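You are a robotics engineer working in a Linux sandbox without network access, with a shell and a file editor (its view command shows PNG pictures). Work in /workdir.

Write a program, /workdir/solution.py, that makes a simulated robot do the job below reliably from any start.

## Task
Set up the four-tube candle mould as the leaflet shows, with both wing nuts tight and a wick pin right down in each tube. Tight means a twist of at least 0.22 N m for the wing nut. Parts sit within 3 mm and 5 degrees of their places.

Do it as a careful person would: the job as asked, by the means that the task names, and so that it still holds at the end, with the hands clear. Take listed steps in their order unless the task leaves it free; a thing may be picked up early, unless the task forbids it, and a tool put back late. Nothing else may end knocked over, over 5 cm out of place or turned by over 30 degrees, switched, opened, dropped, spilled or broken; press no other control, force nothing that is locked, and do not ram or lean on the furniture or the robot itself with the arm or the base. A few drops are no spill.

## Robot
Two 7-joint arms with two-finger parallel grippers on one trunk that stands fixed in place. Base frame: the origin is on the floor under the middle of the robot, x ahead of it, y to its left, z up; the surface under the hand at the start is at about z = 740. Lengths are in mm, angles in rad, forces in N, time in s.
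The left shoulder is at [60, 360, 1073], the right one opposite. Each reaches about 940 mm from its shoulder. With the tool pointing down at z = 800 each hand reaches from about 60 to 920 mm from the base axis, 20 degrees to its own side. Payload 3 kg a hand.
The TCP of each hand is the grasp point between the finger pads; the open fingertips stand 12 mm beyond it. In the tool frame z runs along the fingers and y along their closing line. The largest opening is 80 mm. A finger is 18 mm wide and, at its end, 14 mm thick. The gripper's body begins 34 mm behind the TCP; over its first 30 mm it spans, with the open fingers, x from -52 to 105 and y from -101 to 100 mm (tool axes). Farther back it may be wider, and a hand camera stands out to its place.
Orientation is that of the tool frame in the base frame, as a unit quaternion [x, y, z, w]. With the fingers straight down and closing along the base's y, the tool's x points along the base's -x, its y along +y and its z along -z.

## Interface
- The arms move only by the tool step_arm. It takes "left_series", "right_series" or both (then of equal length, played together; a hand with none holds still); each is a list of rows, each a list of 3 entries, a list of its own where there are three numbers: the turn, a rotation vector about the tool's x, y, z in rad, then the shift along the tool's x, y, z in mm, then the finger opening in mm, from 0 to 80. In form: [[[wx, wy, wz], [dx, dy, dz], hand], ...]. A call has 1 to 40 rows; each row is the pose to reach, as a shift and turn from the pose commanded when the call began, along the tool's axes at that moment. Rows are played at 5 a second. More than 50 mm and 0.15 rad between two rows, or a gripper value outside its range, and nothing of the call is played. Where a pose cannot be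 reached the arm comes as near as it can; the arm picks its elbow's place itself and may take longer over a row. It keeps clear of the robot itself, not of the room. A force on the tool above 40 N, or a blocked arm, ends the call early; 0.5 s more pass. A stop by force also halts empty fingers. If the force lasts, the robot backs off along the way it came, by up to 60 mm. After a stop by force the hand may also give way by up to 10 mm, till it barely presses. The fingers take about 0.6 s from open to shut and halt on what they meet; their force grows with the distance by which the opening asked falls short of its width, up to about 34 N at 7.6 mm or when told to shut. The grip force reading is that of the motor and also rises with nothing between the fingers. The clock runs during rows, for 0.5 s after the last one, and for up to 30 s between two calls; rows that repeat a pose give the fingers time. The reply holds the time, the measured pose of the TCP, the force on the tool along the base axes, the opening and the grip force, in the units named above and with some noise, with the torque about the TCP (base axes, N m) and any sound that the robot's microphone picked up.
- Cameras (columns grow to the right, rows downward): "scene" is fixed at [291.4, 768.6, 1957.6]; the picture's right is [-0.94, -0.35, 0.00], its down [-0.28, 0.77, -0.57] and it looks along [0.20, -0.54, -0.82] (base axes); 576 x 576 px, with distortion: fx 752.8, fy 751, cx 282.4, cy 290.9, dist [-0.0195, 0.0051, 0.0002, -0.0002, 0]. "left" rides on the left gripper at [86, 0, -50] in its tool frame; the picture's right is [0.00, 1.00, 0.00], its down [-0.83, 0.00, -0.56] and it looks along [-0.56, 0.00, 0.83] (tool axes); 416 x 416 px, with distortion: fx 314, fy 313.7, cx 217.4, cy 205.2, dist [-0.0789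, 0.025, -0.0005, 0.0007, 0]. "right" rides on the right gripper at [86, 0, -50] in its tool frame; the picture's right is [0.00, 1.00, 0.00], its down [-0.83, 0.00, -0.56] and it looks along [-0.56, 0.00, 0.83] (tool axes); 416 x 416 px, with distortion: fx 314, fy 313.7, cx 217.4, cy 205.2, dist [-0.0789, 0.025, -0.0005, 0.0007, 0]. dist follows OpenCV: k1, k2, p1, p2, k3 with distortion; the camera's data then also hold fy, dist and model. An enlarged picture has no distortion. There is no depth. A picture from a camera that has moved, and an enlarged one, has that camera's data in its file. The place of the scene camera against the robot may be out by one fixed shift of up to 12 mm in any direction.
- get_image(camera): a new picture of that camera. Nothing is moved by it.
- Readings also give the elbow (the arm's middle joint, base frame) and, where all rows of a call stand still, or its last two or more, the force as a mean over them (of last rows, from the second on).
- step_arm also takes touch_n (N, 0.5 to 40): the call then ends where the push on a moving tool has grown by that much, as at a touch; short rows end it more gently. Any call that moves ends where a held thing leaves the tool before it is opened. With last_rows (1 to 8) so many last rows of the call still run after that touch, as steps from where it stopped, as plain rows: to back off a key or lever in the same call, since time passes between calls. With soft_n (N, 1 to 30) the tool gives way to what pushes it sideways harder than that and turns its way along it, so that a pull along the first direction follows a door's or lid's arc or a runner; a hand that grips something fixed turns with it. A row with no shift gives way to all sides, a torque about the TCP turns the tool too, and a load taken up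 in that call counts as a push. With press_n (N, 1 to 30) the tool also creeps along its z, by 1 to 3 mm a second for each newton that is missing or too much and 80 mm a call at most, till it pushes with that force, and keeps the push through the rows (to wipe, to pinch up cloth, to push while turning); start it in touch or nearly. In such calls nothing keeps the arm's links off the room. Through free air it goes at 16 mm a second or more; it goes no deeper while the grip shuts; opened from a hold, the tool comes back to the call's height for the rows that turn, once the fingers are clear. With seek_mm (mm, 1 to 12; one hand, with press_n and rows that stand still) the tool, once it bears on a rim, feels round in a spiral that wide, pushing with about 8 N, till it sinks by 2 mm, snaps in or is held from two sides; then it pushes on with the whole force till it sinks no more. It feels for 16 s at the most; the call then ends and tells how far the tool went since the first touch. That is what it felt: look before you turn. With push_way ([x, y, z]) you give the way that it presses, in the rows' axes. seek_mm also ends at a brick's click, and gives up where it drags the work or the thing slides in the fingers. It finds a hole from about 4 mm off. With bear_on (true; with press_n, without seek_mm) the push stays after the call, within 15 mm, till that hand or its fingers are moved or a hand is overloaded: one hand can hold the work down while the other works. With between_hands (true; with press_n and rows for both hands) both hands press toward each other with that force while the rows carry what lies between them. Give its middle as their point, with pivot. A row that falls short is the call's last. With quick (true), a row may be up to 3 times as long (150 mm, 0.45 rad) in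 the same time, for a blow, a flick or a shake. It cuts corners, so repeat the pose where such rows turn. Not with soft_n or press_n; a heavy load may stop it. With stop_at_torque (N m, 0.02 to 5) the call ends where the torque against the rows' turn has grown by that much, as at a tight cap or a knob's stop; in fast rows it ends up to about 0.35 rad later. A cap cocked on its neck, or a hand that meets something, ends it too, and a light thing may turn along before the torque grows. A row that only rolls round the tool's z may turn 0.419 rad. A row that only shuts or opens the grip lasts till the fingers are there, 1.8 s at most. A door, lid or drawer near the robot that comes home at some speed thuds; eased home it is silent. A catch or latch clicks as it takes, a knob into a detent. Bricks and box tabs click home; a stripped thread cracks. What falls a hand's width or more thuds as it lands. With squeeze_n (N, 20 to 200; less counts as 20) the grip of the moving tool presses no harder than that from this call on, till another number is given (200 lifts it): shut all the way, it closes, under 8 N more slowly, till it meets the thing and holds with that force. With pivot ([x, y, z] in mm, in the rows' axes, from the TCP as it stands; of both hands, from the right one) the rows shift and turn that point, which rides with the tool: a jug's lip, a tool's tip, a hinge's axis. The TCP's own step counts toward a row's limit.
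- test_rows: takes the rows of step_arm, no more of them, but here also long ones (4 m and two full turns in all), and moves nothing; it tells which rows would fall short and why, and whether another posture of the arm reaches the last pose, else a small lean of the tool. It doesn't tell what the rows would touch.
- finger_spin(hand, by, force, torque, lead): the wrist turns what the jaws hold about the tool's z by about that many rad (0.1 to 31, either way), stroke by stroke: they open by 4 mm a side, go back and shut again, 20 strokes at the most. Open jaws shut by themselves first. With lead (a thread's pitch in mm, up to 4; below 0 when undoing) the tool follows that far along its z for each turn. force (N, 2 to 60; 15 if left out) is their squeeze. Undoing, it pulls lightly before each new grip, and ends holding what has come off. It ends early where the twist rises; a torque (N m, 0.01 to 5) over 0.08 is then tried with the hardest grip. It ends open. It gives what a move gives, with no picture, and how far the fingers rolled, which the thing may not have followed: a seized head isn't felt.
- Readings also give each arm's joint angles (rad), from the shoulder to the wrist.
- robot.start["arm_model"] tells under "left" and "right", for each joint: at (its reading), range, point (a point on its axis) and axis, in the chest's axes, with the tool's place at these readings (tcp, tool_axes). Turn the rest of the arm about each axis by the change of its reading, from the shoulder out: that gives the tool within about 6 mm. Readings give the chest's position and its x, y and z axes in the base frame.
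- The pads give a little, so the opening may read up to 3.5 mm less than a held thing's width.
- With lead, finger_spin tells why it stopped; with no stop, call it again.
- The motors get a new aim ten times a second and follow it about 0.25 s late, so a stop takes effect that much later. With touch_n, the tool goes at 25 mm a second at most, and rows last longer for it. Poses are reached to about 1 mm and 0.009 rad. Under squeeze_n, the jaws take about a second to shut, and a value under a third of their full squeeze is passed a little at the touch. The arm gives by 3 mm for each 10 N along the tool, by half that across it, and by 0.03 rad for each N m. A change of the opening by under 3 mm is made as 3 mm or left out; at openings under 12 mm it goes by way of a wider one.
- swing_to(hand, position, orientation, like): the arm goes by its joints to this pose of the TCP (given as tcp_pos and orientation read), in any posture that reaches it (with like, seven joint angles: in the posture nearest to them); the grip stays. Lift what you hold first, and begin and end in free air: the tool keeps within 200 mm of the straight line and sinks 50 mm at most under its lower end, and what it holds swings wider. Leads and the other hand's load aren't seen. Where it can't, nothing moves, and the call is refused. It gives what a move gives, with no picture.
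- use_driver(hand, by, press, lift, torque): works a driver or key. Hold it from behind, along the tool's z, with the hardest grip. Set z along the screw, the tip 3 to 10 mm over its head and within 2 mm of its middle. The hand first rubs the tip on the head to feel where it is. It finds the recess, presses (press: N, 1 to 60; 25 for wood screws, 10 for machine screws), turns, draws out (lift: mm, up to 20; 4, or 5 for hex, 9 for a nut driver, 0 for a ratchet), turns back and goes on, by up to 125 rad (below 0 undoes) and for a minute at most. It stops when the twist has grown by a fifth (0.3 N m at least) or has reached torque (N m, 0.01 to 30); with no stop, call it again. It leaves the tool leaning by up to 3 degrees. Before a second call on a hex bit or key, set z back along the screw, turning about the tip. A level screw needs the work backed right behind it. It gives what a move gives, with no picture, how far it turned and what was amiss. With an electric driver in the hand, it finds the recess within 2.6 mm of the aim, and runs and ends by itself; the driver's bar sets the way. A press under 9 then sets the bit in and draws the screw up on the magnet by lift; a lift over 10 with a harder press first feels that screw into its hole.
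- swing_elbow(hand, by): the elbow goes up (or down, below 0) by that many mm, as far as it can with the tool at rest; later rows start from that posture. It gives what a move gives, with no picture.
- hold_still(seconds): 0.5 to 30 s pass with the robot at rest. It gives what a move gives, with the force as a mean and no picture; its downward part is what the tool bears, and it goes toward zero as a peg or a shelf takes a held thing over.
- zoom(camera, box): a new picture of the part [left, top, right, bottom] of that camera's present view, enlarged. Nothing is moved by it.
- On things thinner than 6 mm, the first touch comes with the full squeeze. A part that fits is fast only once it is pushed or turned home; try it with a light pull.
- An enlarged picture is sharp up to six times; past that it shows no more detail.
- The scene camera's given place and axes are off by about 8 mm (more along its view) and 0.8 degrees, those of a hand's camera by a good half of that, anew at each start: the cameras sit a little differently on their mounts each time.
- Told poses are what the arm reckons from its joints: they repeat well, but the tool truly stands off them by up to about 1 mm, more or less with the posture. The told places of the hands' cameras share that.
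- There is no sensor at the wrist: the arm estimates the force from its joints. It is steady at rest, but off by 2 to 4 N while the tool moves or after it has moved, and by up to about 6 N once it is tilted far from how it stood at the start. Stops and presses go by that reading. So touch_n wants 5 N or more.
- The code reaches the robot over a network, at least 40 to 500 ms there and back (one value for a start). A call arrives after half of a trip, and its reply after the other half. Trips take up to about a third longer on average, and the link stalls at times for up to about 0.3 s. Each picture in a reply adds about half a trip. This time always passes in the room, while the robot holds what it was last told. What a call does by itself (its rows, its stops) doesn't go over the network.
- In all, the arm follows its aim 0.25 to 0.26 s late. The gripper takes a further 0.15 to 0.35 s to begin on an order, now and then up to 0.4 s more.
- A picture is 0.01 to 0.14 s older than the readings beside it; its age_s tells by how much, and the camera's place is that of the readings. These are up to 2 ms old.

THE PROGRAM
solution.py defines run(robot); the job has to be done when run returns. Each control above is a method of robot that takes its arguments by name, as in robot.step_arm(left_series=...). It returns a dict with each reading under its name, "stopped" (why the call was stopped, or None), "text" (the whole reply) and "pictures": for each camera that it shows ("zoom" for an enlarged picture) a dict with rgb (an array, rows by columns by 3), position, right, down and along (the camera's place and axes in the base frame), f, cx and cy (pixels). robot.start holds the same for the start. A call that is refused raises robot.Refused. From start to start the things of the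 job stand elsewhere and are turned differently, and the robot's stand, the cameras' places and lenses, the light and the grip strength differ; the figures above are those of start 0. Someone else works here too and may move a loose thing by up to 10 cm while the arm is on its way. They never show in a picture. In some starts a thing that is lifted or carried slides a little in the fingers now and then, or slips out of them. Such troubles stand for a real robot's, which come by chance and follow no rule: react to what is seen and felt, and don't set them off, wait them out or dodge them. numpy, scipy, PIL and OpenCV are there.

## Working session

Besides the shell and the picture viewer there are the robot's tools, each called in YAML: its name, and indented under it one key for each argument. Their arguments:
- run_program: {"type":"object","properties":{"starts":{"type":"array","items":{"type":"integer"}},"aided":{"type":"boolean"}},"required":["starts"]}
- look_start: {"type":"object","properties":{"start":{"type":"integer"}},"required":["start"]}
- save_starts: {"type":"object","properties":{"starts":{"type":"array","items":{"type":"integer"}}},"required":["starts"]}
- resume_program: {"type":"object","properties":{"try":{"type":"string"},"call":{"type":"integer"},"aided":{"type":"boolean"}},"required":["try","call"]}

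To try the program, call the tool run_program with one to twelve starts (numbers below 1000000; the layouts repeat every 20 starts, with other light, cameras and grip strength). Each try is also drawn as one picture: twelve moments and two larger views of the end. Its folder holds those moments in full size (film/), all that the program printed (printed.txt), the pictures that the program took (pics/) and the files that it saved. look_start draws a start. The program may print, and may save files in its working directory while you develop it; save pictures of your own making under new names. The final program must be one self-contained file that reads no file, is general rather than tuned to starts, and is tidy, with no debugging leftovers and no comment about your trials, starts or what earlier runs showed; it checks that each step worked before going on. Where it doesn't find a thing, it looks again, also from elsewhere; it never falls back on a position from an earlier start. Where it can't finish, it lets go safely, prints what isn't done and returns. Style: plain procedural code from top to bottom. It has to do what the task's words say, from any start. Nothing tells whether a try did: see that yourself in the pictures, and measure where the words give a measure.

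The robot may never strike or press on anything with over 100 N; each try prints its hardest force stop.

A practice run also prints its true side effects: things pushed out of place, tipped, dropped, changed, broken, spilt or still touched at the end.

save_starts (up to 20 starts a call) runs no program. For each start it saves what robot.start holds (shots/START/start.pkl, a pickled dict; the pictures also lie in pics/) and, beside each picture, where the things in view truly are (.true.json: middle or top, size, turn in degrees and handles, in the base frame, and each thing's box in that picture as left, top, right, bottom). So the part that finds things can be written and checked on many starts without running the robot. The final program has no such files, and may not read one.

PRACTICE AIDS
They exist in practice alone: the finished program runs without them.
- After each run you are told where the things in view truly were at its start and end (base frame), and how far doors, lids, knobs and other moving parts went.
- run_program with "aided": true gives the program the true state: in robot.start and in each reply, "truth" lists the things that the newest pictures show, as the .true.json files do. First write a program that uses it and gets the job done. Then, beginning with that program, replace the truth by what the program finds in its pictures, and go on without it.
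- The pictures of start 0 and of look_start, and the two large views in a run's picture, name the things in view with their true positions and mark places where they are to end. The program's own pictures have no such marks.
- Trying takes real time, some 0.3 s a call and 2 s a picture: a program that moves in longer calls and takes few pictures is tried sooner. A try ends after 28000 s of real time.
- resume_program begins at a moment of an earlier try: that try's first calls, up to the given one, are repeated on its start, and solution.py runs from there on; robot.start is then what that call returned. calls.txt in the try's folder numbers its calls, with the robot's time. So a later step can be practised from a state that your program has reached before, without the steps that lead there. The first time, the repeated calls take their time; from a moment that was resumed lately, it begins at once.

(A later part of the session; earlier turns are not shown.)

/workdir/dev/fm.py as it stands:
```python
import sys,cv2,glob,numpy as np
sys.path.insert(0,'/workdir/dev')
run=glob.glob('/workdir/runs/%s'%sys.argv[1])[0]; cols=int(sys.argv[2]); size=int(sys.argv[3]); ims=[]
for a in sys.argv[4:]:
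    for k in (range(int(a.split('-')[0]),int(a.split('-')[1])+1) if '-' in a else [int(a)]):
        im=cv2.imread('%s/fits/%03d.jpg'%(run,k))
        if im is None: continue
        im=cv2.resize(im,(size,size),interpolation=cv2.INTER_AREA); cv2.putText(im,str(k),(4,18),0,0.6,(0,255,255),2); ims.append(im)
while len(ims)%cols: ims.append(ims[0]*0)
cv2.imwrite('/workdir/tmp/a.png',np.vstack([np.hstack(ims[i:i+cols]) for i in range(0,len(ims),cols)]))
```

run_program:
  starts: [20,27,30,33,34,37,31]

```text
start 20: the program ran to its end; ended at 1362 s after 590 calls; force stops 0; side effects: none; picture: runs/020_start20/film.png
truly, at the start (base frame, mm): mould frame middle [576.0, 27.0, 821.0], turned -157.0 degrees; tip former middle [427.0, 377.0, 759.0], turned -89.0 degrees; mould tube middle [567.0, 380.0, 799.0], turned -89.0 degrees; wick pin middle [500.0, -358.0, 826.0], turned -89.0 degrees; tip former middle [429.0, 292.0, 759.0], turned -89.0 degrees; mould tube middle [569.0, 295.0, 799.0], turned -89.0 degrees; wick pin middle [552.0, -357.0, 826.0], turned -89.0 degrees; tip former middle [509.0, 376.0, 759.0], turned -62.0 degrees; mould tube middle [655.0, 418.0, 799.0], turned -22.0 degrees; wick pin middle [603.0, -355.0, 826.0], turned -89.0 degrees; tip former middle [514.0, 305.0, 759.0], turned -4.0 degrees; mould tube middle [659.0, 321.0, 799.0], turned 61.0 degrees; wick pin middle [782.0, -234.0, 744.0], turned 38.0 degrees; pouring trough middle [555.0, -210.0, 756.0], turned 1.0 degrees; spacer middle [592.0, -303.0, 752.0], turned -43.0 degrees; spacer middle [676.0, -296.0, 752.0], turned 17.0 degrees
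truly, at the end (base frame, mm): mould frame middle [577.0, 26.0, 821.0], turned -157.0 degrees; tip former middle [649.0, 57.0, 761.0], turned 160.0 degrees; mould tube middle [505.0, -4.0, 819.0], turned -96.0 degrees; wick pin middle [600.0, 37.0, 831.0], turned -66.0 degrees; tip former middle [505.0, -4.0, 761.0], turned -95.0 degrees; mould tube middle [600.0, 36.0, 819.0], turned -96.0 degrees; wick pin middle [552.0, 16.0, 831.0], turned -67.0 degrees; tip former middle [553.0, 16.0, 761.0], turned -143.0 degrees; mould tube middle [553.0, 17.0, 819.0], turned -30.0 degrees; wick pin middle [648.0, 57.0, 831.0], turned -67.0 degrees; tip former middle [600.0, 37.0, 761.0], turned 137.0 degrees; mould tube middle [649.0, 57.0, 819.0], turned -67.0 degrees; wick pin middle [504.0, -4.0, 831.0], turned -67.0 degrees; pouring trough middle [577.0, 26.0, 880.0], turned 23.0 degrees; spacer middle [692.0, 75.0, 885.0], turned 74.0 degrees; wing nut middle [461.0, -22.0, 905.0], turned -21.0 degrees
Setback: the spacer is no longer where it was seen
Setback: the pin does not sit right
The mould is set up.

start 27: the program ran to its end; ended at 1121 s after 520 calls; force stops 0; side effects: none; picture: runs/020_start27/film.png
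truly, at the start (base frame, mm): mould frame middle [543.0, 75.0, 821.0], turned -100.0 degrees; tip former middle [393.0, 425.0, 759.0], turned -90.0 degrees; mould tube middle [541.0, 472.0, 799.0], turned 92.0 degrees; wick pin middle [445.0, -312.0, 826.0], turned -93.0 degrees; tip former middle [393.0, 340.0, 759.0], turned -90.0 degrees; mould tube middle [524.0, 316.0, 799.0], turned -160.0 degrees; wick pin middle [496.0, -315.0, 826.0], turned -93.0 degrees; tip former middle [511.0, 403.0, 759.0], turned -52.0 degrees; mould tube middle [668.0, 468.0, 795.0], turned -40.0 degrees; wick pin middle [547.0, -315.0, 826.0], turned -93.0 degrees; tip former middle [670.0, 376.0, 755.0], turned -83.0 degrees; mould tube middle [596.0, 368.0, 799.0], turned -29.0 degrees; wick pin middle [704.0, -251.0, 752.0], turned 75.0 degrees; pouring trough middle [508.0, -168.0, 756.0], turned -3.0 degrees; spacer middle [566.0, -224.0, 752.0], turned 44.0 degrees; spacer middle [617.0, -231.0, 752.0], turned 10.0 degrees
truly, at the end (base frame, mm): mould frame middle [543.0, 74.0, 821.0], turned -100.0 degrees; mould tube middle [557.0, 150.0, 819.0], turned 7.0 degrees; wick pin middle [556.0, 149.0, 832.0], turned -10.0 degrees; tip former middle [547.0, 100.0, 761.0], turned -161.0 degrees; mould tube middle [547.0, 99.0, 819.0], turned 129.0 degrees; wick pin middle [547.0, 99.0, 832.0], turned -11.0 degrees; tip former middle [538.0, 49.0, 761.0], turned -49.0 degrees; mould tube middle [538.0, 49.0, 819.0], turned -126.0 degrees; wick pin middle [538.0, 47.0, 832.0], turned -11.0 degrees; tip former middle [528.0, -3.0, 761.0], turned -4.0 degrees; mould tube middle [528.0, -3.0, 819.0], turned 21.0 degrees; wick pin middle [529.0, -3.0, 832.0], turned -12.0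 degrees; pouring trough middle [543.0, 74.0, 881.0], turned 79.0 degrees; spacer middle [520.0, -49.0, 886.0], turned 109.0 degrees; spacer middle [566.0, 197.0, 886.0], turned 75.0 degrees; wing nut middle [520.0, -49.0, 906.0], turned 111.0 degrees
The mould is set up.

start 30: the program ran to its end; ended at 1418 s after 664 calls; force stops 0; side effects: none; picture: runs/020_start30/film.png
truly, at the start (base frame, mm): mould frame middle [499.0, -13.0, 821.0], turned 28.0 degrees; tip former middle [343.0, 325.0, 759.0], turned -90.0 degrees; mould tube middle [483.0, 325.0, 799.0], turned -90.0 degrees; wick pin middle [389.0, -390.0, 826.0], turned -97.0 degrees; tip former middle [343.0, 240.0, 759.0], turned -90.0 degrees; mould tube middle [511.0, 257.0, 799.0], turned -95.0 degrees; wick pin middle [440.0, -397.0, 826.0], turned -97.0 degrees; tip former middle [405.0, 367.0, 759.0], turned -168.0 degrees; mould tube middle [556.0, 344.0, 799.0], turned 33.0 degrees; wick pin middle [490.0, -401.0, 826.0], turned -97.0 degrees; tip former middle [411.0, 240.0, 759.0], turned -90.0 degrees; mould tube middle [627.0, 246.0, 795.0], turned -33.0 degrees; wick pin middle [612.0, -378.0, 756.0], turned -163.0 degrees; pouring trough middle [464.0, -252.0, 756.0], turned -7.0 degrees; spacer middle [500.0, -307.0, 752.0], turned 89.0 degrees; spacer middle [558.0, -341.0, 752.0], turned -97.0 degrees
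truly, at the end (base frame, mm): mould frame middle [499.0, -13.0, 821.0], turned 28.0 degrees; tip former middle [521.0, -1.0, 761.0], turned -32.0 degrees; mould tube middle [522.0, -1.0, 819.0], turned -92.0 degrees; wick pin middle [568.0, 24.0, 832.0], turned -62.0 degrees; tip former middle [567.0, 23.0, 761.0], turned -166.0 degrees; mould tube middle [567.0, 23.0, 819.0], turned 159.0 degrees; wick pin middle [520.0, -2.0, 832.0], turned -61.0 degrees; tip former middle [476.0, -26.0, 761.0], turned 178.0 degrees; mould tube middle [430.0, -51.0, 819.0], turned 32.0 degrees; wick pin middle [476.0, -26.0, 832.0], turned -61.0 degrees; tip former middle [429.0, -51.0, 761.0], turned -122.0 degrees; mould tube middle [475.0, -26.0, 819.0], turned -19.0 degrees; wick pin middle [428.0, -51.0, 832.0], turned 119.0 degrees; pouring trough middle [498.0, -14.0, 881.0], turned 28.0 degrees; spacer middle [389.0, -73.0, 886.0], turned 112.0 degrees; spacer middle [609.0, 46.0, 886.0], turned -70.0 degrees
Setback: the left hand did not get through (stopped in row 5 (left hand): the held thing left the tool; the commanded pose is now the measured one)
Setback: the pin was put down unseen
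Setback: the pin does not sit right
Setback: the pin does not sit right
Setback: no pin can be brought to its seat
Setback: the pin does not sit right
Setback: no pin can be brought to its seat
Setback: the pin does not sit right
The mould is set up.

start 33: the program ran to its end; ended at 1112 s after 535 calls; force stops 0; side effects: none; picture: runs/020_start33/film.png
truly, at the start (base frame, mm): mould frame middle [579.0, 151.0, 821.0], turned -21.0 degrees; tip former middle [424.0, 444.0, 759.0], turned -88.0 degrees; mould tube middle [563.0, 449.0, 799.0], turned -88.0 degrees; wick pin middle [491.0, -299.0, 826.0], turned -90.0 degrees; tip former middle [427.0, 359.0, 759.0], turned -88.0 degrees; mould tube middle [567.0, 364.0, 799.0], turned -88.0 degrees; wick pin middle [542.0, -300.0, 826.0], turned -90.0 degrees; tip former middle [495.0, 461.0, 759.0], turned -8.0 degrees; mould tube middle [656.0, 466.0, 799.0], turned -31.0 degrees; wick pin middle [595.0, -300.0, 826.0], turned -90.0 degrees; tip former middle [499.0, 390.0, 759.0], turned -16.0 degrees; mould tube middle [724.0, 375.0, 795.0], turned 99.0 degrees; wick pin middle [834.0, -235.0, 744.0], turned -167.0 degrees; pouring trough middle [548.0, -153.0, 756.0], turned 0.0 degrees; spacer middle [578.0, -237.0, 752.0], turned -7.0 degrees; spacer middle [682.0, -242.0, 752.0], turned -110.0 degrees
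truly, at the end (base frame, mm): mould frame middle [579.0, 151.0, 821.0], turned -21.0 degrees; tip former middle [652.0, 123.0, 761.0], turned 102.0 degrees; mould tube middle [555.0, 159.0, 819.0], turned -153.0 degrees; wick pin middle [603.0, 142.0, 832.0], turned -111.0 degrees; tip former middle [506.0, 178.0, 761.0], turned -153.0 degrees; mould tube middle [652.0, 123.0, 819.0], turned 102.0 degrees; wick pin middle [506.0, 178.0, 832.0], turned -110.0 degrees; tip former middle [604.0, 142.0, 761.0], turned 32.0 degrees; mould tube middle [604.0, 142.0, 819.0], turned -66.0 degrees; wick pin middle [555.0, 160.0, 832.0], turned -111.0 degrees; tip former middle [555.0, 159.0, 761.0], turned 146.0 degrees; mould tube middle [507.0, 178.0, 819.0], turned 79.0 degrees; wick pin middle [652.0, 123.0, 832.0], turned -110.0 degrees; pouring trough middle [579.0, 151.0, 881.0], turned -21.0 degrees; spacer middle [463.0, 195.0, 886.0], turned 17.0 degrees; spacer middle [696.0, 106.0, 886.0], turned 18.0 degrees
The mould is set up.

start 34: the program ran to its end; ended at 1335 s after 579 calls; force stops 0; side effects: none; picture: runs/020_start34/film.png
truly, at the start (base frame, mm): mould frame middle [483.0, 98.0, 821.0], turned -81.0 degrees; tip former middle [343.0, 425.0, 759.0], turned -90.0 degrees; mould tube middle [506.0, 457.0, 799.0], turned -60.0 degrees; wick pin middle [396.0, -303.0, 826.0], turned -90.0 degrees; tip former middle [322.0, 293.0, 759.0], turned 155.0 degrees; mould tube middle [535.0, 316.0, 799.0], turned 75.0 degrees; wick pin middle [448.0, -304.0, 826.0], turned -90.0 degrees; tip former middle [413.0, 480.0, 759.0], turned -121.0 degrees; mould tube middle [575.0, 480.0, 799.0], turned -119.0 degrees;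 wick pin middle [498.0, -302.0, 826.0], turned -90.0 degrees; tip former middle [411.0, 340.0, 759.0], turned -90.0 degrees; mould tube middle [624.0, 369.0, 795.0], turned -68.0 degrees; wick pin middle [653.0, -303.0, 744.0], turned 10.0 degrees; pouring trough middle [453.0, -157.0, 756.0], turned 0.0 degrees; spacer middle [483.0, -249.0, 752.0], turned 67.0 degrees; spacer middle [558.0, -233.0, 752.0], turned -90.0 degrees
truly, at the end (base frame, mm): mould frame middle [483.0, 98.0, 821.0], turned -81.0 degrees; tip former middle [487.0, 72.0, 761.0], turned -156.0 degrees; mould tube middle [487.0, 72.0, 819.0], turned -126.0 degrees; wick pin middle [472.0, 174.0, 831.0], turned 9.0 degrees; tip former middle [480.0, 124.0, 761.0], turned 117.0 degrees; mould tube middle [480.0, 123.0, 819.0], turned 24.0 degrees; wick pin middle [479.0, 123.0, 831.0], turned 9.0 degrees; tip former middle [495.0, 20.0, 761.0], turned -82.0 degrees; mould tube middle [472.0, 175.0, 819.0], turned 176.0 degrees; wick pin middle [487.0, 71.0, 831.0], turned 8.0 degrees; tip former middle [472.0, 175.0, 761.0], turned 128.0 degrees; mould tube middle [496.0, 20.0, 819.0], turned 0.0 degrees; wick pin middle [495.0, 20.0, 831.0], turned 8.0 degrees; pouring trough middle [483.0, 98.0, 880.0], turned 99.0 degrees; spacer middle [465.0, 221.0, 885.0], turned 17.0 degrees; spacer middle [502.0, -26.0, 885.0], turned -60.0 degrees
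Setback: the left hand did not get through (stopped in row 5 (left hand): the held thing left the tool; the commanded pose is now the measured one)
Setback: the right hand did not get through (stopped in row 8 (right hand): the arm was blocked; the commanded pose is now the measured one)
The mould is set up.

start 37: the program ran to its end; ended at 1135 s after 546 calls; force stops 0; side effects: none; picture: runs/020_start37/film.png
truly, at the start (base frame, mm): mould frame middle [529.0, -27.0, 821.0], turned 68.0 degrees; tip former middle [393.0, 325.0, 759.0], turned -90.0 degrees; mould tube middle [533.0, 325.0, 799.0], turned -90.0 degrees; wick pin middle [446.0, -403.0, 826.0], turned -90.0 degrees; tip former middle [380.0, 186.0, 759.0], turned 175.0 degrees; mould tube middle [533.0, 240.0, 799.0], turned -90.0 degrees; wick pin middle [498.0, -404.0, 826.0], turned -90.0 degrees; tip former middle [584.0, 385.0, 759.0], turned 143.0 degrees; mould tube middle [603.0, 325.0, 799.0], turned -90.0 degrees; wick pin middle [548.0, -402.0, 826.0], turned -90.0 degrees; tip former middle [470.0, 368.0, 759.0], turned 135.0 degrees; mould tube middle [678.0, 222.0, 795.0], turned -3.0 degrees; wick pin middle [717.0, -380.0, 744.0], turned -157.0 degrees; pouring trough middle [503.0, -257.0, 756.0], turned 0.0 degrees; spacer middle [537.0, -335.0, 752.0], turned -109.0 degrees; spacer middle [626.0, -352.0, 752.0], turned -53.0 degrees
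truly, at the end (base frame, mm): mould frame middle [529.0, -27.0, 821.0], turned 68.0 degrees; tip former middle [519.0, -51.0, 761.0], turned -171.0 degrees; mould tube middle [539.0, -3.0, 819.0], turned -172.0 degrees; wick pin middle [559.0, 45.0, 832.0], turned -22.0 degrees; tip former middle [559.0, 46.0, 761.0], turned 138.0 degrees; mould tube middle [500.0, -99.0, 819.0], turned -37.0 degrees; wick pin middle [519.0, -51.0, 832.0], turned -21.0 degrees; tip former middle [539.0, -3.0, 761.0], turned -178.0 degrees; mould tube middle [520.0, -51.0, 819.0], turned -172.0 degrees; wick pin middle [539.0, -3.0, 832.0], turned -23.0 degrees; tip former middle [500.0, -99.0, 761.0], turned 67.0 degrees; mould tube middle [559.0, 46.0, 819.0], turned -71.0 degrees; wick pin middle [499.0, -99.0, 832.0], turned 158.0 degrees; pouring trough middle [529.0, -26.0, 881.0], turned 68.0 degrees; spacer middle [576.0, 89.0, 886.0], turned 64.0 degrees; spacer middle [482.0, -143.0, 886.0], turned -44.0 degrees
The mould is set up.

start 31: the program ran to its end; ended at 1058 s after 365 calls; force stops 0; side effects: none; picture: runs/020_start31/film.png
truly, at the start (base frame, mm): mould frame middle [575.0, 76.0, 821.0], turned 54.0 degrees; tip former middle [380.0, 415.0, 759.0], turned -90.0 degrees; mould tube middle [520.0, 415.0, 799.0], turned -90.0 degrees; wick pin middle [446.0, -303.0, 826.0], turned -90.0 degrees; tip former middle [366.0, 278.0, 759.0], turned -170.0 degrees; mould tube middle [574.0, 322.0, 799.0], turned -134.0 degrees; wick pin middle [498.0, -304.0, 826.0], turned -90.0 degrees; tip former middle [464.0, 416.0, 759.0], turned -3.0 degrees; mould tube middle [675.0, 398.0, 795.0], turned 140.0 degrees; wick pin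 middle [550.0, -304.0, 826.0], turned -90.0 degrees; tip former middle [449.0, 330.0, 759.0], turned -90.0 degrees; mould tube middle [675.0, 319.0, 795.0], turned -150.0 degrees; wick pin middle [691.0, -279.0, 751.0], turned 28.0 degrees; pouring trough middle [503.0, -157.0, 756.0], turned 0.0 degrees; spacer middle [560.0, -247.0, 752.0], turned 104.0 degrees; spacer middle [630.0, -251.0, 752.0], turned 74.0 degrees
truly, at the end (base frame, mm): mould frame middle [574.0, 76.0, 821.0], turned 54.0 degrees; tip former middle [620.0, 139.0, 761.0], turned 85.0 degrees; mould tube middle [621.0, 139.0, 819.0], turned 174.0 degrees; wick pin middle [437.0, -305.0, 826.0], turned -90.0 degrees; tip former middle [559.0, 55.0, 761.0], turned -146.0 degrees; mould tube middle [529.0, 12.0, 819.0], turned -110.0 degrees; wick pin middle [489.0, -305.0, 826.0], turned -90.0 degrees; tip former middle [590.0, 97.0, 761.0], turned 156.0 degrees; mould tube middle [590.0, 97.0, 819.0], turned 163.0 degrees; wick pin middle [541.0, -304.0, 826.0], turned -90.0 degrees; tip former middle [529.0, 12.0, 761.0], turned -80.0 degrees; mould tube middle [559.0, 55.0, 819.0], turned -96.0 degrees; wick pin middle [688.0, -279.0, 744.0], turned 29.0 degrees; pouring trough middle [574.0, 76.0, 880.0], turned 54.0 degrees; spacer middle [648.0, 177.0, 886.0], turned 80.0 degrees; spacer middle [501.0, -26.0, 886.0], turned 81.0 degrees
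Setback: the fingers did not get hold of the nut
Setback: no free way for the right hand
Setback: the right hand did not get through (out of reach)
Setback: no free way for the right hand
Setback: no free way for the right hand
Setback: no free way for the right hand
Setback: no free way for the right hand
Setback: no free way for the right hand
Setback: no free way for the right hand
Setback: no free way for the right hand
Setback: no free way for the right hand
Setback: no free way for the right hand
Setback: no free way for the right hand
Setback: no free way for the right hand
Stopped: too many setbacks with the nut
The right hand stays where it is: no free way for the right hand
Not done: nut at +125 mm, pin at -78 mm, pin at -26 mm, pin at +26 mm, pin at +78 mm
```

```bash
cd /workdir; sed -n '/CHECKPOINT nut 125/,$p' runs/020_start31/log.txt | grep -v "NO ROUTE\|no free way\|hold_still" | cut -c1-260 | head -60
```

```text
[322 712] CHECKPOINT nut 125
[322 712] TAKE nut right cost 13.4 lean 0 yaw 90  open 30 [ 376.45 -236.06  767.5 ] to rest [ 424.13 -178.17  751.99] tip 90
[325 738]   fit#97 nut  [-0.11 -0.23  0.43] [-1.6   0.15 -0.77] sup 0.82 at [ 382.92 -257.83  752.06]
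[326 740] step_arm r {'touch_n': 8.0} pos [ 376.9 -235.9  767.9] F [ 1.1  1.4 -2.2] M [-0.01  0.    0.05] open 29.7 | 
[327 742]   shut 0.0
[329 745] PRINT Setback: the fingers did not get hold of the nut
[338 764] swing_to r {'hand': 'right'} pos [ 334.  -196.8 1069.7] F [ 0.4  2.6 -0.2] M [-0.33 -0.02  0.08] open 80.1 | 
[340 769] swing_to r {'hand': 'right'} pos [ 609.8 -360.2 1078.2] F [-0.6  2.  -2.1] M [-0.41 -0.07 -0.1 ] open 80.1 | 
[341 771] swing_to r {'hand': 'right'} pos [ 609.8 -360.2 1078.1] F [-0.5  2.  -2.1] M [-0.42 -0.05 -0.09] open 80.1 | 
[343 775] swing_to r {'hand': 'right'} pos [ 609.8 -360.2 1078.1] F [-0.5  2.  -2. ] M [-0.4  -0.05 -0.08] open 80.1 | 
[347 784] search pin 3 [([540, -302, 829], 2), ([436, -304, 827], 1), ([489, -304, 827], 1)]
[347 784] search nut 1 [([358, -252, 752], 90)]
[351 798]   fit#98 nut  [-0.28 -0.9  -0.56] [-0.56 -0.97 13.19] sup 0.82 at [ 364.52 -262.36  751.15]
[351 798]   fit#99 nut  [-0.03 -0.    0.02] [ 0.01  0.06 -0.01] sup 0.82 at [ 364.54 -262.33  751.14]
[351 798] TAKE nut right cost 15.4 lean 12 yaw 210  open 26 [ 365.11 -255.06  769.11] to rest [ 403.83 -174.13  751.99] tip 90
[354 828] GO FAILED [ 365.11 -255.06  792.71] miss [  8.87  -0.26 -39.41] [-0.12 -0.28 -0.43] [ 1.38 -0.03 -1.26  3.03 -0.64 -0.09 -2.92] of reach, approached as far as the arm can: row 14 (row 14: joint 4 at its end (1 is at the shoulder); short by 10.0 mm an
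[354 828] PRINT Setback: the right hand did not get through (out of reach)
[355 830] TAKE nut right cost 15.5 lean 12 yaw 15  open 31 [ 344.14 -258.22  767.11] to rest [ 407.87 -153.83  751.99] tip 90
[356 850] TAKE nut right cost 15.6 lean 12 yaw 195  open 31 [ 344.14 -258.22  767.11] to rest [ 407.87 -153.83  751.99] tip 90
[357 871] TAKE nut right cost 17.4 lean 12 yaw 210  open 26 [ 365.11 -255.06  769.11] to rest [ 407.87 -153.83  751.99] tip 90
[358 892] TAKE nut right cost 17.8 lean 12 yaw 30  open 26 [ 365.11 -255.06  769.11] to rest [ 556.   -177.35  751.99] tip 90
[359 915] TAKE nut right cost 18.1 lean 12 yaw 15  open 31 [ 344.14 -258.22  767.11] to rest [ 564.13 -153.82  751.99] tip 90
[360 938] TAKE nut right cost 18.4 lean 12 yaw 195  open 31 [ 344.14 -258.22  767.11] to rest [ 564.13 -153.82  751.99] tip 90
[361 962] TAKE nut right cost 19.4 lean 12 yaw 210  open 26 [ 365.11 -255.06  769.11] to rest [ 407.87 -178.18  751.99] tip 90
[362 984] TAKE nut right cost 20.5 lean 12 yaw 195  open 31 [ 344.14 -258.22  767.11] to rest [ 543.83 -174.13  751.99] tip 90
[363 1009] TAKE nut right cost 20.6 lean 24 yaw 90  open 47 [ 354.61 -262.53  760.12] to rest [ 416.17 -177.39  752.  ] tip 90
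[364 1034] TAKE nut right cost 20.8 lean 12 yaw 15  open 31 [ 344.14 -258.22  767.11] to rest [ 427.35 -166.    751.99] tip 90
[365 1058] TAKE nut right cost 21.6 lean 12 yaw 180 slanted open 29 [ 348.07 -257.93  767.11] to rest [ 416.   -177.35  751.99] tip 90
[365 1058] PRINT Stopped: too many setbacks with the nut
[365 1058] PRINT Not done: nut at +125 mm, pin at -78 mm, pin at -26 mm, pin at +26 mm, pin at +78 mm
[365 1058] CHECKPOINT end
[365 1058] REAL 1732 s, cpu 419 s
```

```bash
cd /workdir; sed -n '/CHECKPOINT pin -78/,$p' runs/020_start30/log.txt | grep -v "hold_still\|posture\|swing_to" | cut -c1-200 | head -130
```

```text
[462 912] CHECKPOINT pin -78
[467 922]   fit#129 pin  [-0.15 -0.05 -1.05] [ -0.16   0.26 -12.84] sup 0.76 at [ 599.73 -335.05  752.42]
[467 922]   fit#130 pin  [-0.   -0.03 -0.  ] [-0.14 -0.   -0.82] sup 0.76 at [ 599.74 -335.05  752.39]
[467 922] TAKE pin right cost 10.2 lean 12 yaw -0  open 51 [ 586.19 -322.85  761.11] to rest [ 439.92 -249.05  751.19] tip 90
[470 943]   fit#131 pin  [-0.09  0.05 -0.36] [-0.57  0.63 -0.65] sup 0.68 at [ 599.9  -334.94  751.88]
[471 946] step_arm r {'touch_n': 8.0} pos [ 587.3 -323.3  760.9] F [-0.3 -0.1 -0.1] M [0.05 0.19 0.07] open 51.0 | 
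[472 948]   shut 35.4
[473 949]   width 35.4
[475 953]   fit#132 pin held [-0. -0. -0.] [  0.   -0.  -27.1] sup 0.19 at [ 439.74 -249.15  783.26]
[475 953]   fit#133 pin held [-2.75  0.42  1.41] [-0.28 -2.03 -1.12] sup 0.34 at [ 441.23 -246.49  781.72]
[475 953]   fit#134 pin held [-0. -0. -0.] [  0.   -0.  -27.1] sup 0.19 at [ 439.74 -249.15  783.26]
[475 953]   fit#135 pin held [-12.82  -0.68   6.65] [ 0.33 -6.79  0.98] sup 0.26 at [ 448.54 -241.15  775.68]
[475 953]   fit#136 pin held [-0. -0. -0.] [  0.   -0.  -27.1] sup 0.19 at [ 439.74 -249.15  783.26]
[475 953]   fit#137 pin held [-9.41  0.19 -0.9 ] [-4.29  5.58 10.73] sup 0.52 at [ 444.95 -246.28  780.41]
[476 956] step_arm r {'touch_n': 7.0} pos [ 422.8 -249.7  761.2] F [-1.6  0.8  0.7] M [-0.27 -0.12  0.14] open 35.4 | stopped in row 11 (right hand): touch
[476 956]   let go pin [ 440.47 -248.69  751.  ] F [-1.6  0.8  0.7]
[478 959] PRINT Setback: the pin was put down unseen
[489 982] search pin 1 [([474, -279, 749], 87)]
[493 996]   fit#138 pin  [-0.18 -0.16 -1.2 ] [ 0.18  0.14 -3.96] sup 0.79 at [ 441.23 -249.32  750.12]
[493 996]   fit#139 pin  [-0.01 -0.07  0.02] [ 0.04  0.   -1.68] sup 0.79 at [ 441.23 -249.29  750.06]
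[493 996] TAKE pin right cost 7.0 lean 22 yaw 138  open 27 [ 424.35 -234.06  759.59] to rest [521.36   0.33 879.91] tip 0
[496 1005]   fit#140 pin  [-0.05 -0.19 -0.14] [0.5  1.39 0.23] sup 0.81 at [ 441.15 -249.56  750.48]
[497 1008] step_arm r {'touch_n': 8.0} pos [ 424.9 -234.4  760.7] F [0.2 3.1 0.9] M [-0.37  0.26 -0.07] open 27.3 | 
[499 1011]   width 11.6
[501 1018]   fit#141 pin held [ 0. -0.  0.] [-0.   -0.    1.52] sup 0.66 at [ 521.8     0.91 1023.46]
[501 1018]   fit#142 pin held [-0.65 -0.17  0.67] [0.06 0.32 0.73] sup 0.67 at [ 521.46    1.59 1023.71]
[502 1026] step_arm r {'touch_n': 7.0} pos [524.9  -8.1 902.3] F [0.  1.6 1.8] M [-0.12  0.32  0.37] open 11.8 | 
[502 1026]   let go pin [521.21   0.87 879.59] F [0.  1.6 1.8]
[504 1030] TAKE pin right cost 0.6 lean 0 yaw 103  open 27 [521.36   0.33 907.91] to seat
[507 1035]   fit#143 pin  [-0.39  0.26 -0.25] [ 0.09 -0.17 -0.61] sup 0.75 at [520.89   0.55 876.66]
[508 1038] step_arm r {'touch_n': 8.0} pos [520.2   0.8 907.6] F [-0.2  1.   1.3] M [-0.16  0.1   0.04] open 26.8 | 
[510 1042]   width 12.0
[514 1049]   fit#144 pin held [0. 0. 0.] [-0.    0.   -4.15] sup 0.51 at [ 429.83  -49.46 1030.86]
[514 1049]   fit#145 pin held [-0.45 -0.    0.75] [ 0.24  0.97 -2.58] sup 0.67 at [ 429.84  -49.62 1030.11]
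[514 1049]   fit#146 frame  [-0.04 -1.57  0.56] [ 0.    0.   -0.03] sup 0.84 at [498.48 -13.66 740.26]
[516 1051]   fit#147 pin held [0. 0. 0.] [ 0.   -0.    0.85] sup 0.64 at [ 429.94  -51.01 1011.91]
[516 1051]   fit#148 pin held [-0.66  0.02  0.35] [-0.27  0.53 -0.15] sup 0.66 at [ 430.17  -50.67 1011.57]
[516 1051]   fit#149 frame  [-0.18 -0.11  0.05] [ 0.  0. -0.] sup 0.84 at [498.3  -13.77 740.31]
[517 1061] step_arm r {'touch_n': 7.0} pos [428.6 -51.  907.7] F [0.  1.4 2.1] M [-0.29  0.2   0.04] open 12.0 | stopped in row 38 (right hand): touch
[517 1061]   let go pin [429.54 -50.47 875.38] F [0.  1.4 2.1]
[520 1064]   fit#150 pin  [-1.12  0.23 -1.14] [ 0.34 -0.75  0.27] sup 0.77 at [428.25 -50.81 876.38]
[520 1064] CHECKPOINT pin -26
[520 1064] TAKE pin right cost 0.8 lean 1 yaw -8  open 27 [ 490.18 -399.56  901.88] to seat
[523 1069]   fit#151 pin  [ 0.41 -0.44 -0.8 ] [ 0.06 -0.11  1.21] sup 0.79 at [ 490.78 -400.66  870.08]
[524 1072] step_arm r {'touch_n': 8.0} pos [ 490.2 -399.4  901.7] F [1.  1.3 1.3] M [-0.1   0.27  0.  ] open 27.0 | 
[526 1076]   width 12.0
[528 1081]   fit#152 pin held [ 0. -0.  0.] [-0.    0.    0.02] sup 0.62 at [ 476.13  -25.09 1031.1 ]
[528 1081]   fit#153 pin held [-0.98  0.01  0.27] [-0.03  0.67 -0.1 ] sup 0.69 at [ 476.65  -24.78 1030.83]
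[528 1081]   fit#154 frame  [-0.19  0.08  0.58] [0. 0. 0.] sup 0.83 at [498.11 -13.69 740.9 ]
[530 1084]   fit#155 pin held [-0.  0.  0.] [-0.   -0.   -0.19] sup 0.68 at [ 475.12  -26.41 1012.54]
[530 1084]   fit#156 pin held [-0.54 -0.08  0.3 ] [0.06 0.25 0.04] sup 0.70 at [ 475.52  -26.32 1012.24]
[530 1084]   fit#157 frame  [ 0.02 -0.21  0.06] [ 0.  0. -0.] sup 0.86 at [498.12 -13.9  740.96]
[531 1093] step_arm r {'touch_n': 7.0} pos [473.9 -27.6 907.8] F [0.4 1.2 0.4] M [-0.15  0.13  0.11] open 12.0 | stopped in row 38 (right hand): touch
[531 1093]   let go pin [475.18 -26.9  875.44] F [0.4 1.2 0.4]
[534 1096]   fit#158 pin  [-0.19 -0.54 -2.65] [ 0.45 -0.73  0.29] sup 0.81 at [474.73 -27.03 875.51]
[534 1096] PRINT Setback: the pin does not sit right
[535 1098] TAKE pin right cost 11.6 lean 1 yaw 209  open 27 [474.34 -27.27 906.51] to seat
[539 1107]   fit#159 pin  [-1.5  -0.58  0.41] [0.09 0.11 0.1 ] sup 0.77 at [473.28 -27.64 875.92]
[540 1110] step_arm r {'touch_n': 8.0} pos [472.7 -27.8 907.1] F [0.9 1.2 0.9] M [-0.3   0.3   0.06] open 27.0 | 
[542 1114]   width 12.0
[546 1119]   fit#160 pin held [0. 0. 0.] [ 0.    0.   -0.64] sup 0.62 at [ 474.98  -26.48 1032.6 ]
[546 1119]   fit#161 pin held [0.1  0.46 0.19] [-0.26 -0.27 -0.24] sup 0.73 at [ 475.23  -27.03 1032.41]
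[546 1119]   fit#162 frame  [ 0.31  0.06 -0.19] [ 0.    0.   -0.02] sup 0.88 at [498.43 -13.85 740.76]
[548 1121]   fit#163 pin held [0. 0. 0.] [-0.    0.   -0.87] sup 0.41 at [ 475.63  -26.33 1011.61]
[548 1121]   fit#164 pin held [-0.17 -0.73 -0.45] [ 0.3   0.02 -0.58] sup 0.69 at [ 475.06  -25.62 1012.06]
[548 1121]   fit#165 frame  [-0.73  0.3   0.01] [ 0.  0. -0.] sup 0.88 at [497.7  -13.55 740.78]
[549 1130] step_arm r {'touch_n': 7.0} pos [475.7 -26.2 907. ] F [-1.  -1.4  1. ] M [-0.02  0.04  0.  ] open 12.0 | stopped in row 38 (right hand): touch
[549 1130]   let go pin [475.67 -25.91 876.26] F [-1.  -1.4  1. ]
[552 1134]   fit#166 pin  [ 0.91  0.1  -1.46] [-0.15  0.5   0.63] sup 0.76 at [475.97 -25.76 876.53]
[552 1134] CHECKPOINT pin 26
[552 1134] TAKE pin right cost 1.1 lean 1 yaw -7  open 27 [ 440.45 -397.74  901.47] to seat
[556 1144]   fit#167 pin  [ 0.54 -0.44 -0.44] [-0.01 -0.16  0.11] sup 0.86 at [ 440.75 -397.8   870.03]
[557 1146] step_arm r {'touch_n': 8.0} pos [ 441.1 -398.   901.9] F [-1.3  0.4  0.1] M [-0.09 -0.09  0.08] open 27.0 | 
[559 1150]   width 12.0
[561 1155]   fit#168 pin held [-0. -0.  0.] [ 0.   -0.   -4.01] sup 0.46 at [ 521.33   -1.17 1032.46]
[561 1155]   fit#169 pin held [-0.7   0.06  1.23] [ 0.2   1.03 -3.02] sup 0.64 at [ 521.47   -1.16 1031.23]
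[561 1155]   fit#170 frame  [ 0.21 -0.47  0.67] [ 0.  0. -0.] sup 0.84 at [497.91 -14.02 741.44]
[563 1158]   fit#171 pin held [0. 0. 0.] [ 0.   -0.    5.63] sup 0.39 at [ 520.22   -1.84 1012.04]
[563 1158]   fit#172 pin held [-0.74  0.07 -0.32] [-0.36 -0.09  2.87] sup 0.67 at [ 520.77   -1.23 1012.38]
[563 1158]   fit#173 frame  [-0.04  0.27 -0.02] [ 0.  0. -0.] sup 0.86 at [497.87 -13.75 741.42]
[564 1166] step_arm r {'touch_n': 7.0} pos [520.5  -2.  907.9] F [-1.   1.1  4.8] M [-0.1  -0.07  0.08] open 12.0 | 
[564 1166]   let go pin [521.77  -1.33 875.58] F [-1.   1.1  4.8]
[567 1170]   fit#174 pin  [ 0.55  0.13 -3.38] [ 0.26 -0.21 -1.5 ] sup 0.78 at [521.18  -1.36 875.24]
[567 1170] PRINT Setback: the pin does not sit right
[568 1172] PRINT Setback: no pin can be brought to its seat
[580 1196] search pin 1 [([521, -2, 831], 0)]
[580 1196] TAKE pin left cost 5.2 lean 1 yaw 28  open 27 [519.4   -2.47 907.26] to seat
[585 1224]   fit#175 pin  [0.7  0.68 0.39] [-0.09  0.46 -1.86] sup 0.78 at [520.72  -1.55 876.66]
[586 1227] step_arm l {'touch_n': 8.0} pos [520.8  -1.  907.9] F [-0.1  0.9  0.2] M [-0.2   0.03  0.11] open 27.0 | 
[588 1231]   width 12.0
[592 1238]   fit#176 pin held [ 0.  0. -0.] [-0.   -0.   -0.76] sup 0.64 at [ 521.06   -1.17 1032.4 ]
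[592 1238]   fit#177 pin held [-0.56  0.07  0.16] [-0.33  0.85 -0.28] sup 0.68 at [ 521.03   -0.9  1032.25]
[592 1238]   fit#178 frame  [-0.22  0.48  0.3 ] [0.   0.   0.01] sup 0.85 at [497.65 -13.28 741.72]
[594 1240]   fit#179 pin held [-0. -0.  0.] [0.   0.   0.47] sup 0.69 at [ 520.56   -0.67 1012.95]
[594 1240]   fit#180 pin held [-0.03 -0.27  0.29] [-0.16 -0.09 -0.08] sup 0.70 at [ 520.72   -0.79 1012.66]
[594 1240]   fit#181 frame  [ 0.05 -0.44  0.04] [0. 0. 0.] sup 0.85 at [497.7  -13.72 741.76]
[595 1249] step_arm l {'touch_n': 7.0} pos [519.7  -1.8 908. ] F [ 1.1 -0.6  3.8] M [0.02 0.21 0.09] open 12.0 | 
[595 1249]   let go pin [520.35  -1.71 876.56] F [ 1.1 -0.6  3.8]
[598 1252]   fit#182 pin  [-0.26 -0.38 -2.22] [ 0.51 -0.89 -0.06] sup 0.77 at [519.91  -1.95 876.74]
[598 1252] CHECKPOINT pin 78
[598 1252] TAKE pin right cost 1.5 lean 1 yaw -7  open 27 [ 390.08 -390.07  902.26] to seat
[603 1265]   fit#183 pin  [ 0.35 -0.15 -0.75] [ 0.07 -0.49 -0.95] sup 0.81 at [ 389.71 -390.15  870.52]
[604 1268] step_arm r {'touch_n': 8.0} pos [ 390.2 -390.8  901.9] F [-1.6  0.5  0.2] M [-0.14  0.1  -0.02] open 27.2 | 
[606 1272]   width 12.0
[608 1277]   fit#184 pin held [ 0. -0.  0.] [ 0.   -0.   -0.17] sup 0.68 at [ 568.12   22.38 1032.06]
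[608 1277]   fit#185 pin held [-0.91 -0.01  0.5 ] [-0.22  0.78 -0.15] sup 0.70 at [ 568.48   22.71 1031.55]
[608 1277]   fit#186 frame  [-0.06 -0.2   0.63] [ 0.    0.   -0.01] sup 0.82 at [497.63 -13.9  742.39]
[610 1279]   fit#187 pin held [0. 0. 0.] [-0.   0.  -0.1] sup 0.70 at [ 565.89   23.04 1013.56]
[610 1279]   fit#188 pin held [-0.38 -0.12  0.24] [ 0.09 -0.18  0.1 ] sup 0.72 at [ 566.4    23.12 1013.32]
[610 1279]   fit#189 frame  [-0.08 -0.2  -0.03] [ 0.  0. -0.] sup 0.82 at [497.55 -14.09 742.37]
[611 1288] step_arm r {'touch_n': 7.0} pos [565.9  22.7 907.6] F [-0.5  1.   2.4] M [-0.09  0.13 -0.01] open 12.0 | 
[611 1288]   let go pin [567.26  23.24 875.13] F [-0.5  1.   2.4]
[614 1291]   fit#190 pin  [ 0.18  0.19 -3.79] [ 0.17 -0.21  0.22] sup 0.78 at [566.25  23.12 875.78]
[614 1291] PRINT Setback: the pin does not sit right
[615 1294] PRINT Setback: no pin can be brought to its seat
[630 1329] search pin 1 [([566, 23, 832], 1)]
[630 1329] TAKE pin left cost 5.1 lean 1 yaw 27  open 27 [564.9   22.85 908.41] to seat
[633 1348]   fit#191 pin  [ 0.15  0.31 -0.18] [0.13 0.51 1.57] sup 0.78 at [565.84  23.22 877.24]
[634 1351] step_arm l {'touch_n': 8.0} pos [565.8  23.1 908. ] F [ 0.4 -0.6  0.6] M [ 0.   -0.09  0.1 ] open 27.3 | 
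[636 1355]   width 12.0
[638 1357]   fit#192 pin held [-0. -0. -0.] [0.   0.   0.55] sup 0.72 at [ 566.12   23.04 1033.33]
[638 1357]   fit#193 pin held [-0.99  0.13  0.65] [0.26 0.77 0.12] sup 0.73 at [ 566.64   23.31 1032.69]
[638 1357]   fit#194 frame  [-0.14  0.37  0.39] [0. 0. 0.] sup 0.84 at [497.41 -13.72 742.75]
[640 1359]   fit#195 pin held [0. 0. 0.] [-0.   -0.   -0.32] sup 0.69 at [ 565.71   23.8  1013.69]
[640 1359]   fit#196 pin held [-0.43 -0.38  0.27] [0.11 0.35 0.07] sup 0.72 at [ 566.13   23.52 1013.43]
[640 1359]   fit#197 frame  [ 0.01 -0.27 -0.03] [0. 0. 0.] sup 0.85 at [497.42 -13.99 742.72]
[641 1368] step_arm l {'touch_n': 7.0} pos [565.2  22.  908.2] F [ 0.5 -0.8  1.9] M [-0.03  0.19  0.16] open 12.0 | stopped in row 37 (left hand): touch
[641 1368]   let go pin [566.77  22.34 876.14] F [ 0.5 -0.8  1.9]
[644 1371]   fit#198 pin  [-0.14 -0.41 -2.81] [ 0.49 -0.73 -0.39] sup 0.78 at [565.56  22.46 877.12]
[644 1371] PRINT Setback: the pin does not sit right
```

```bash
cd /workdir; export OMP_NUM_THREADS=1; grep -n "TAKE\|search\|CHECKP\|stopped in row [0-9]* ([a-z]* hand): [^t]\|posture" runs/020_start31/log.txt | sed -n '1,12p;38,70p' | cut -c1-200; cat dev/when_moved.py; python3 dev/fm.py 020_start31 3 520 97 98 99
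```

```text
1:[22 40] search leaflet 1 [([809, 182, 876], 0)]
2:[22 40] search frame 1 [([574, 77, 822], 0)]
3:[22 40] search left tray 1 [([489, 378, 746], 0)]
4:[22 40] search right tray 1 [([507, -222, 746], 0)]
5:[22 40] search tube 4 [([520, 416, 799], 0), ([573, 323, 799], 0), ([675, 320, 795], 0), ([675, 398, 795], 0)]
6:[22 40] search former 4 [([448, 331, 759], 0), ([464, 417, 759], 0), ([365, 279, 759], 0), ([380, 416, 759], 0)]
7:[22 40] search block 1 [([522, -302, 765], 0)]
8:[22 40] search trough 1 [([502, -156, 756], 0)]
9:[22 40] search pin 4 [([496, -303, 826], 1), ([550, -303, 826], 0), ([691, -279, 751], 93), ([446, -302, 827], 0)]
10:[22 40] search spacer 2 [([629, -250, 752], 0), ([559, -246, 752], 0)]
11:[22 40] search nut 2 [([374, -250, 753], 86), ([478, -232, 755], 0)]
12:[22 40] CHECKPOINT former -78
169:[205 506]    posture right [ 607.9 -359.5 1079.3] [-0.87 -0.02  0.87  2.06  0.01  1.08  0.  ] [ 0.   -0.01  0.    2.06 -0.    1.08  0.01]
172:[209 518]    posture right [502.5 -23.8 951.6] [-0.2   0.6   0.99  1.82 -0.46  1.39 -2.84] [ 0.65  0.36  0.    1.85 -0.01  1.3  -3.16]
175:[211 520]    posture right [502.  -25.  932.9] [-0.19  0.62  0.98  1.85 -0.48  1.35 -2.84] [ 0.65  0.38  0.    1.87 -0.02  1.24 -3.17]
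251:[322 712] CHECKPOINT nut 125
252:[322 712] TAKE nut right cost 13.4 lean 0 yaw 90  open 30 [ 376.45 -236.06  767.5 ] to rest [ 424.13 -178.17  751.99] tip 90
272:[347 784] search pin 3 [([540, -302, 829], 2), ([436, -304, 827], 1), ([489, -304, 827], 1)]
273:[347 784] search nut 1 [([358, -252, 752], 90)]
278:[351 798] TAKE nut right cost 15.4 lean 12 yaw 210  open 26 [ 365.11 -255.06  769.11] to rest [ 403.83 -174.13  751.99] tip 90
282:[355 830] TAKE nut right cost 15.5 lean 12 yaw 15  open 31 [ 344.14 -258.22  767.11] to rest [ 407.87 -153.83  751.99] tip 90
287:[356 850] TAKE nut right cost 15.6 lean 12 yaw 195  open 31 [ 344.14 -258.22  767.11] to rest [ 407.87 -153.83  751.99] tip 90
292:[357 871] TAKE nut right cost 17.4 lean 12 yaw 210  open 26 [ 365.11 -255.06  769.11] to rest [ 407.87 -153.83  751.99] tip 90
297:[358 892] TAKE nut right cost 17.8 lean 12 yaw 30  open 26 [ 365.11 -255.06  769.11] to rest [ 556.   -177.35  751.99] tip 90
302:[359 915] TAKE nut right cost 18.1 lean 12 yaw 15  open 31 [ 344.14 -258.22  767.11] to rest [ 564.13 -153.82  751.99] tip 90
307:[360 938] TAKE nut right cost 18.4 lean 12 yaw 195  open 31 [ 344.14 -258.22  767.11] to rest [ 564.13 -153.82  751.99] tip 90
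312:[361 962] TAKE nut right cost 19.4 lean 12 yaw 210  open 26 [ 365.11 -255.06  769.11] to rest [ 407.87 -178.18  751.99] tip 90
317:[362 984] TAKE nut right cost 20.5 lean 12 yaw 195  open 31 [ 344.14 -258.22  767.11] to rest [ 543.83 -174.13  751.99] tip 90
322:[363 1009] TAKE nut right cost 20.6 lean 24 yaw 90  open 47 [ 354.61 -262.53  760.12] to rest [ 416.17 -177.39  752.  ] tip 90
327:[364 1034] TAKE nut right cost 20.8 lean 12 yaw 15  open 31 [ 344.14 -258.22  767.11] to rest [ 427.35 -166.    751.99] tip 90
332:[365 1058] TAKE nut right cost 21.6 lean 12 yaw 180 slanted open 29 [ 348.07 -257.93  767.11] to rest [ 416.   -177.35  751.99] tip 90
341:[365 1058] CHECKPOINT end
import sys; sys.path.insert(0,'dev')
from lib import *
for f in sorted(glob.glob('runs/%s/fits/*.pkl'%sys.argv[1])):
    S=pickle.load(open(f,'rb')); THINGS[:]=S['THINGS']; v={k:x for k,x in S['views'][0].items() if k not in('focus','reach')}
    for t in things(sys.argv[2]):
        n=len(outline_in(v,t)[0])
        if n>6: print(f[-7:-4],S['me']['kind'],n,'%.2f'%support(t,[v]),end=' | ')
```

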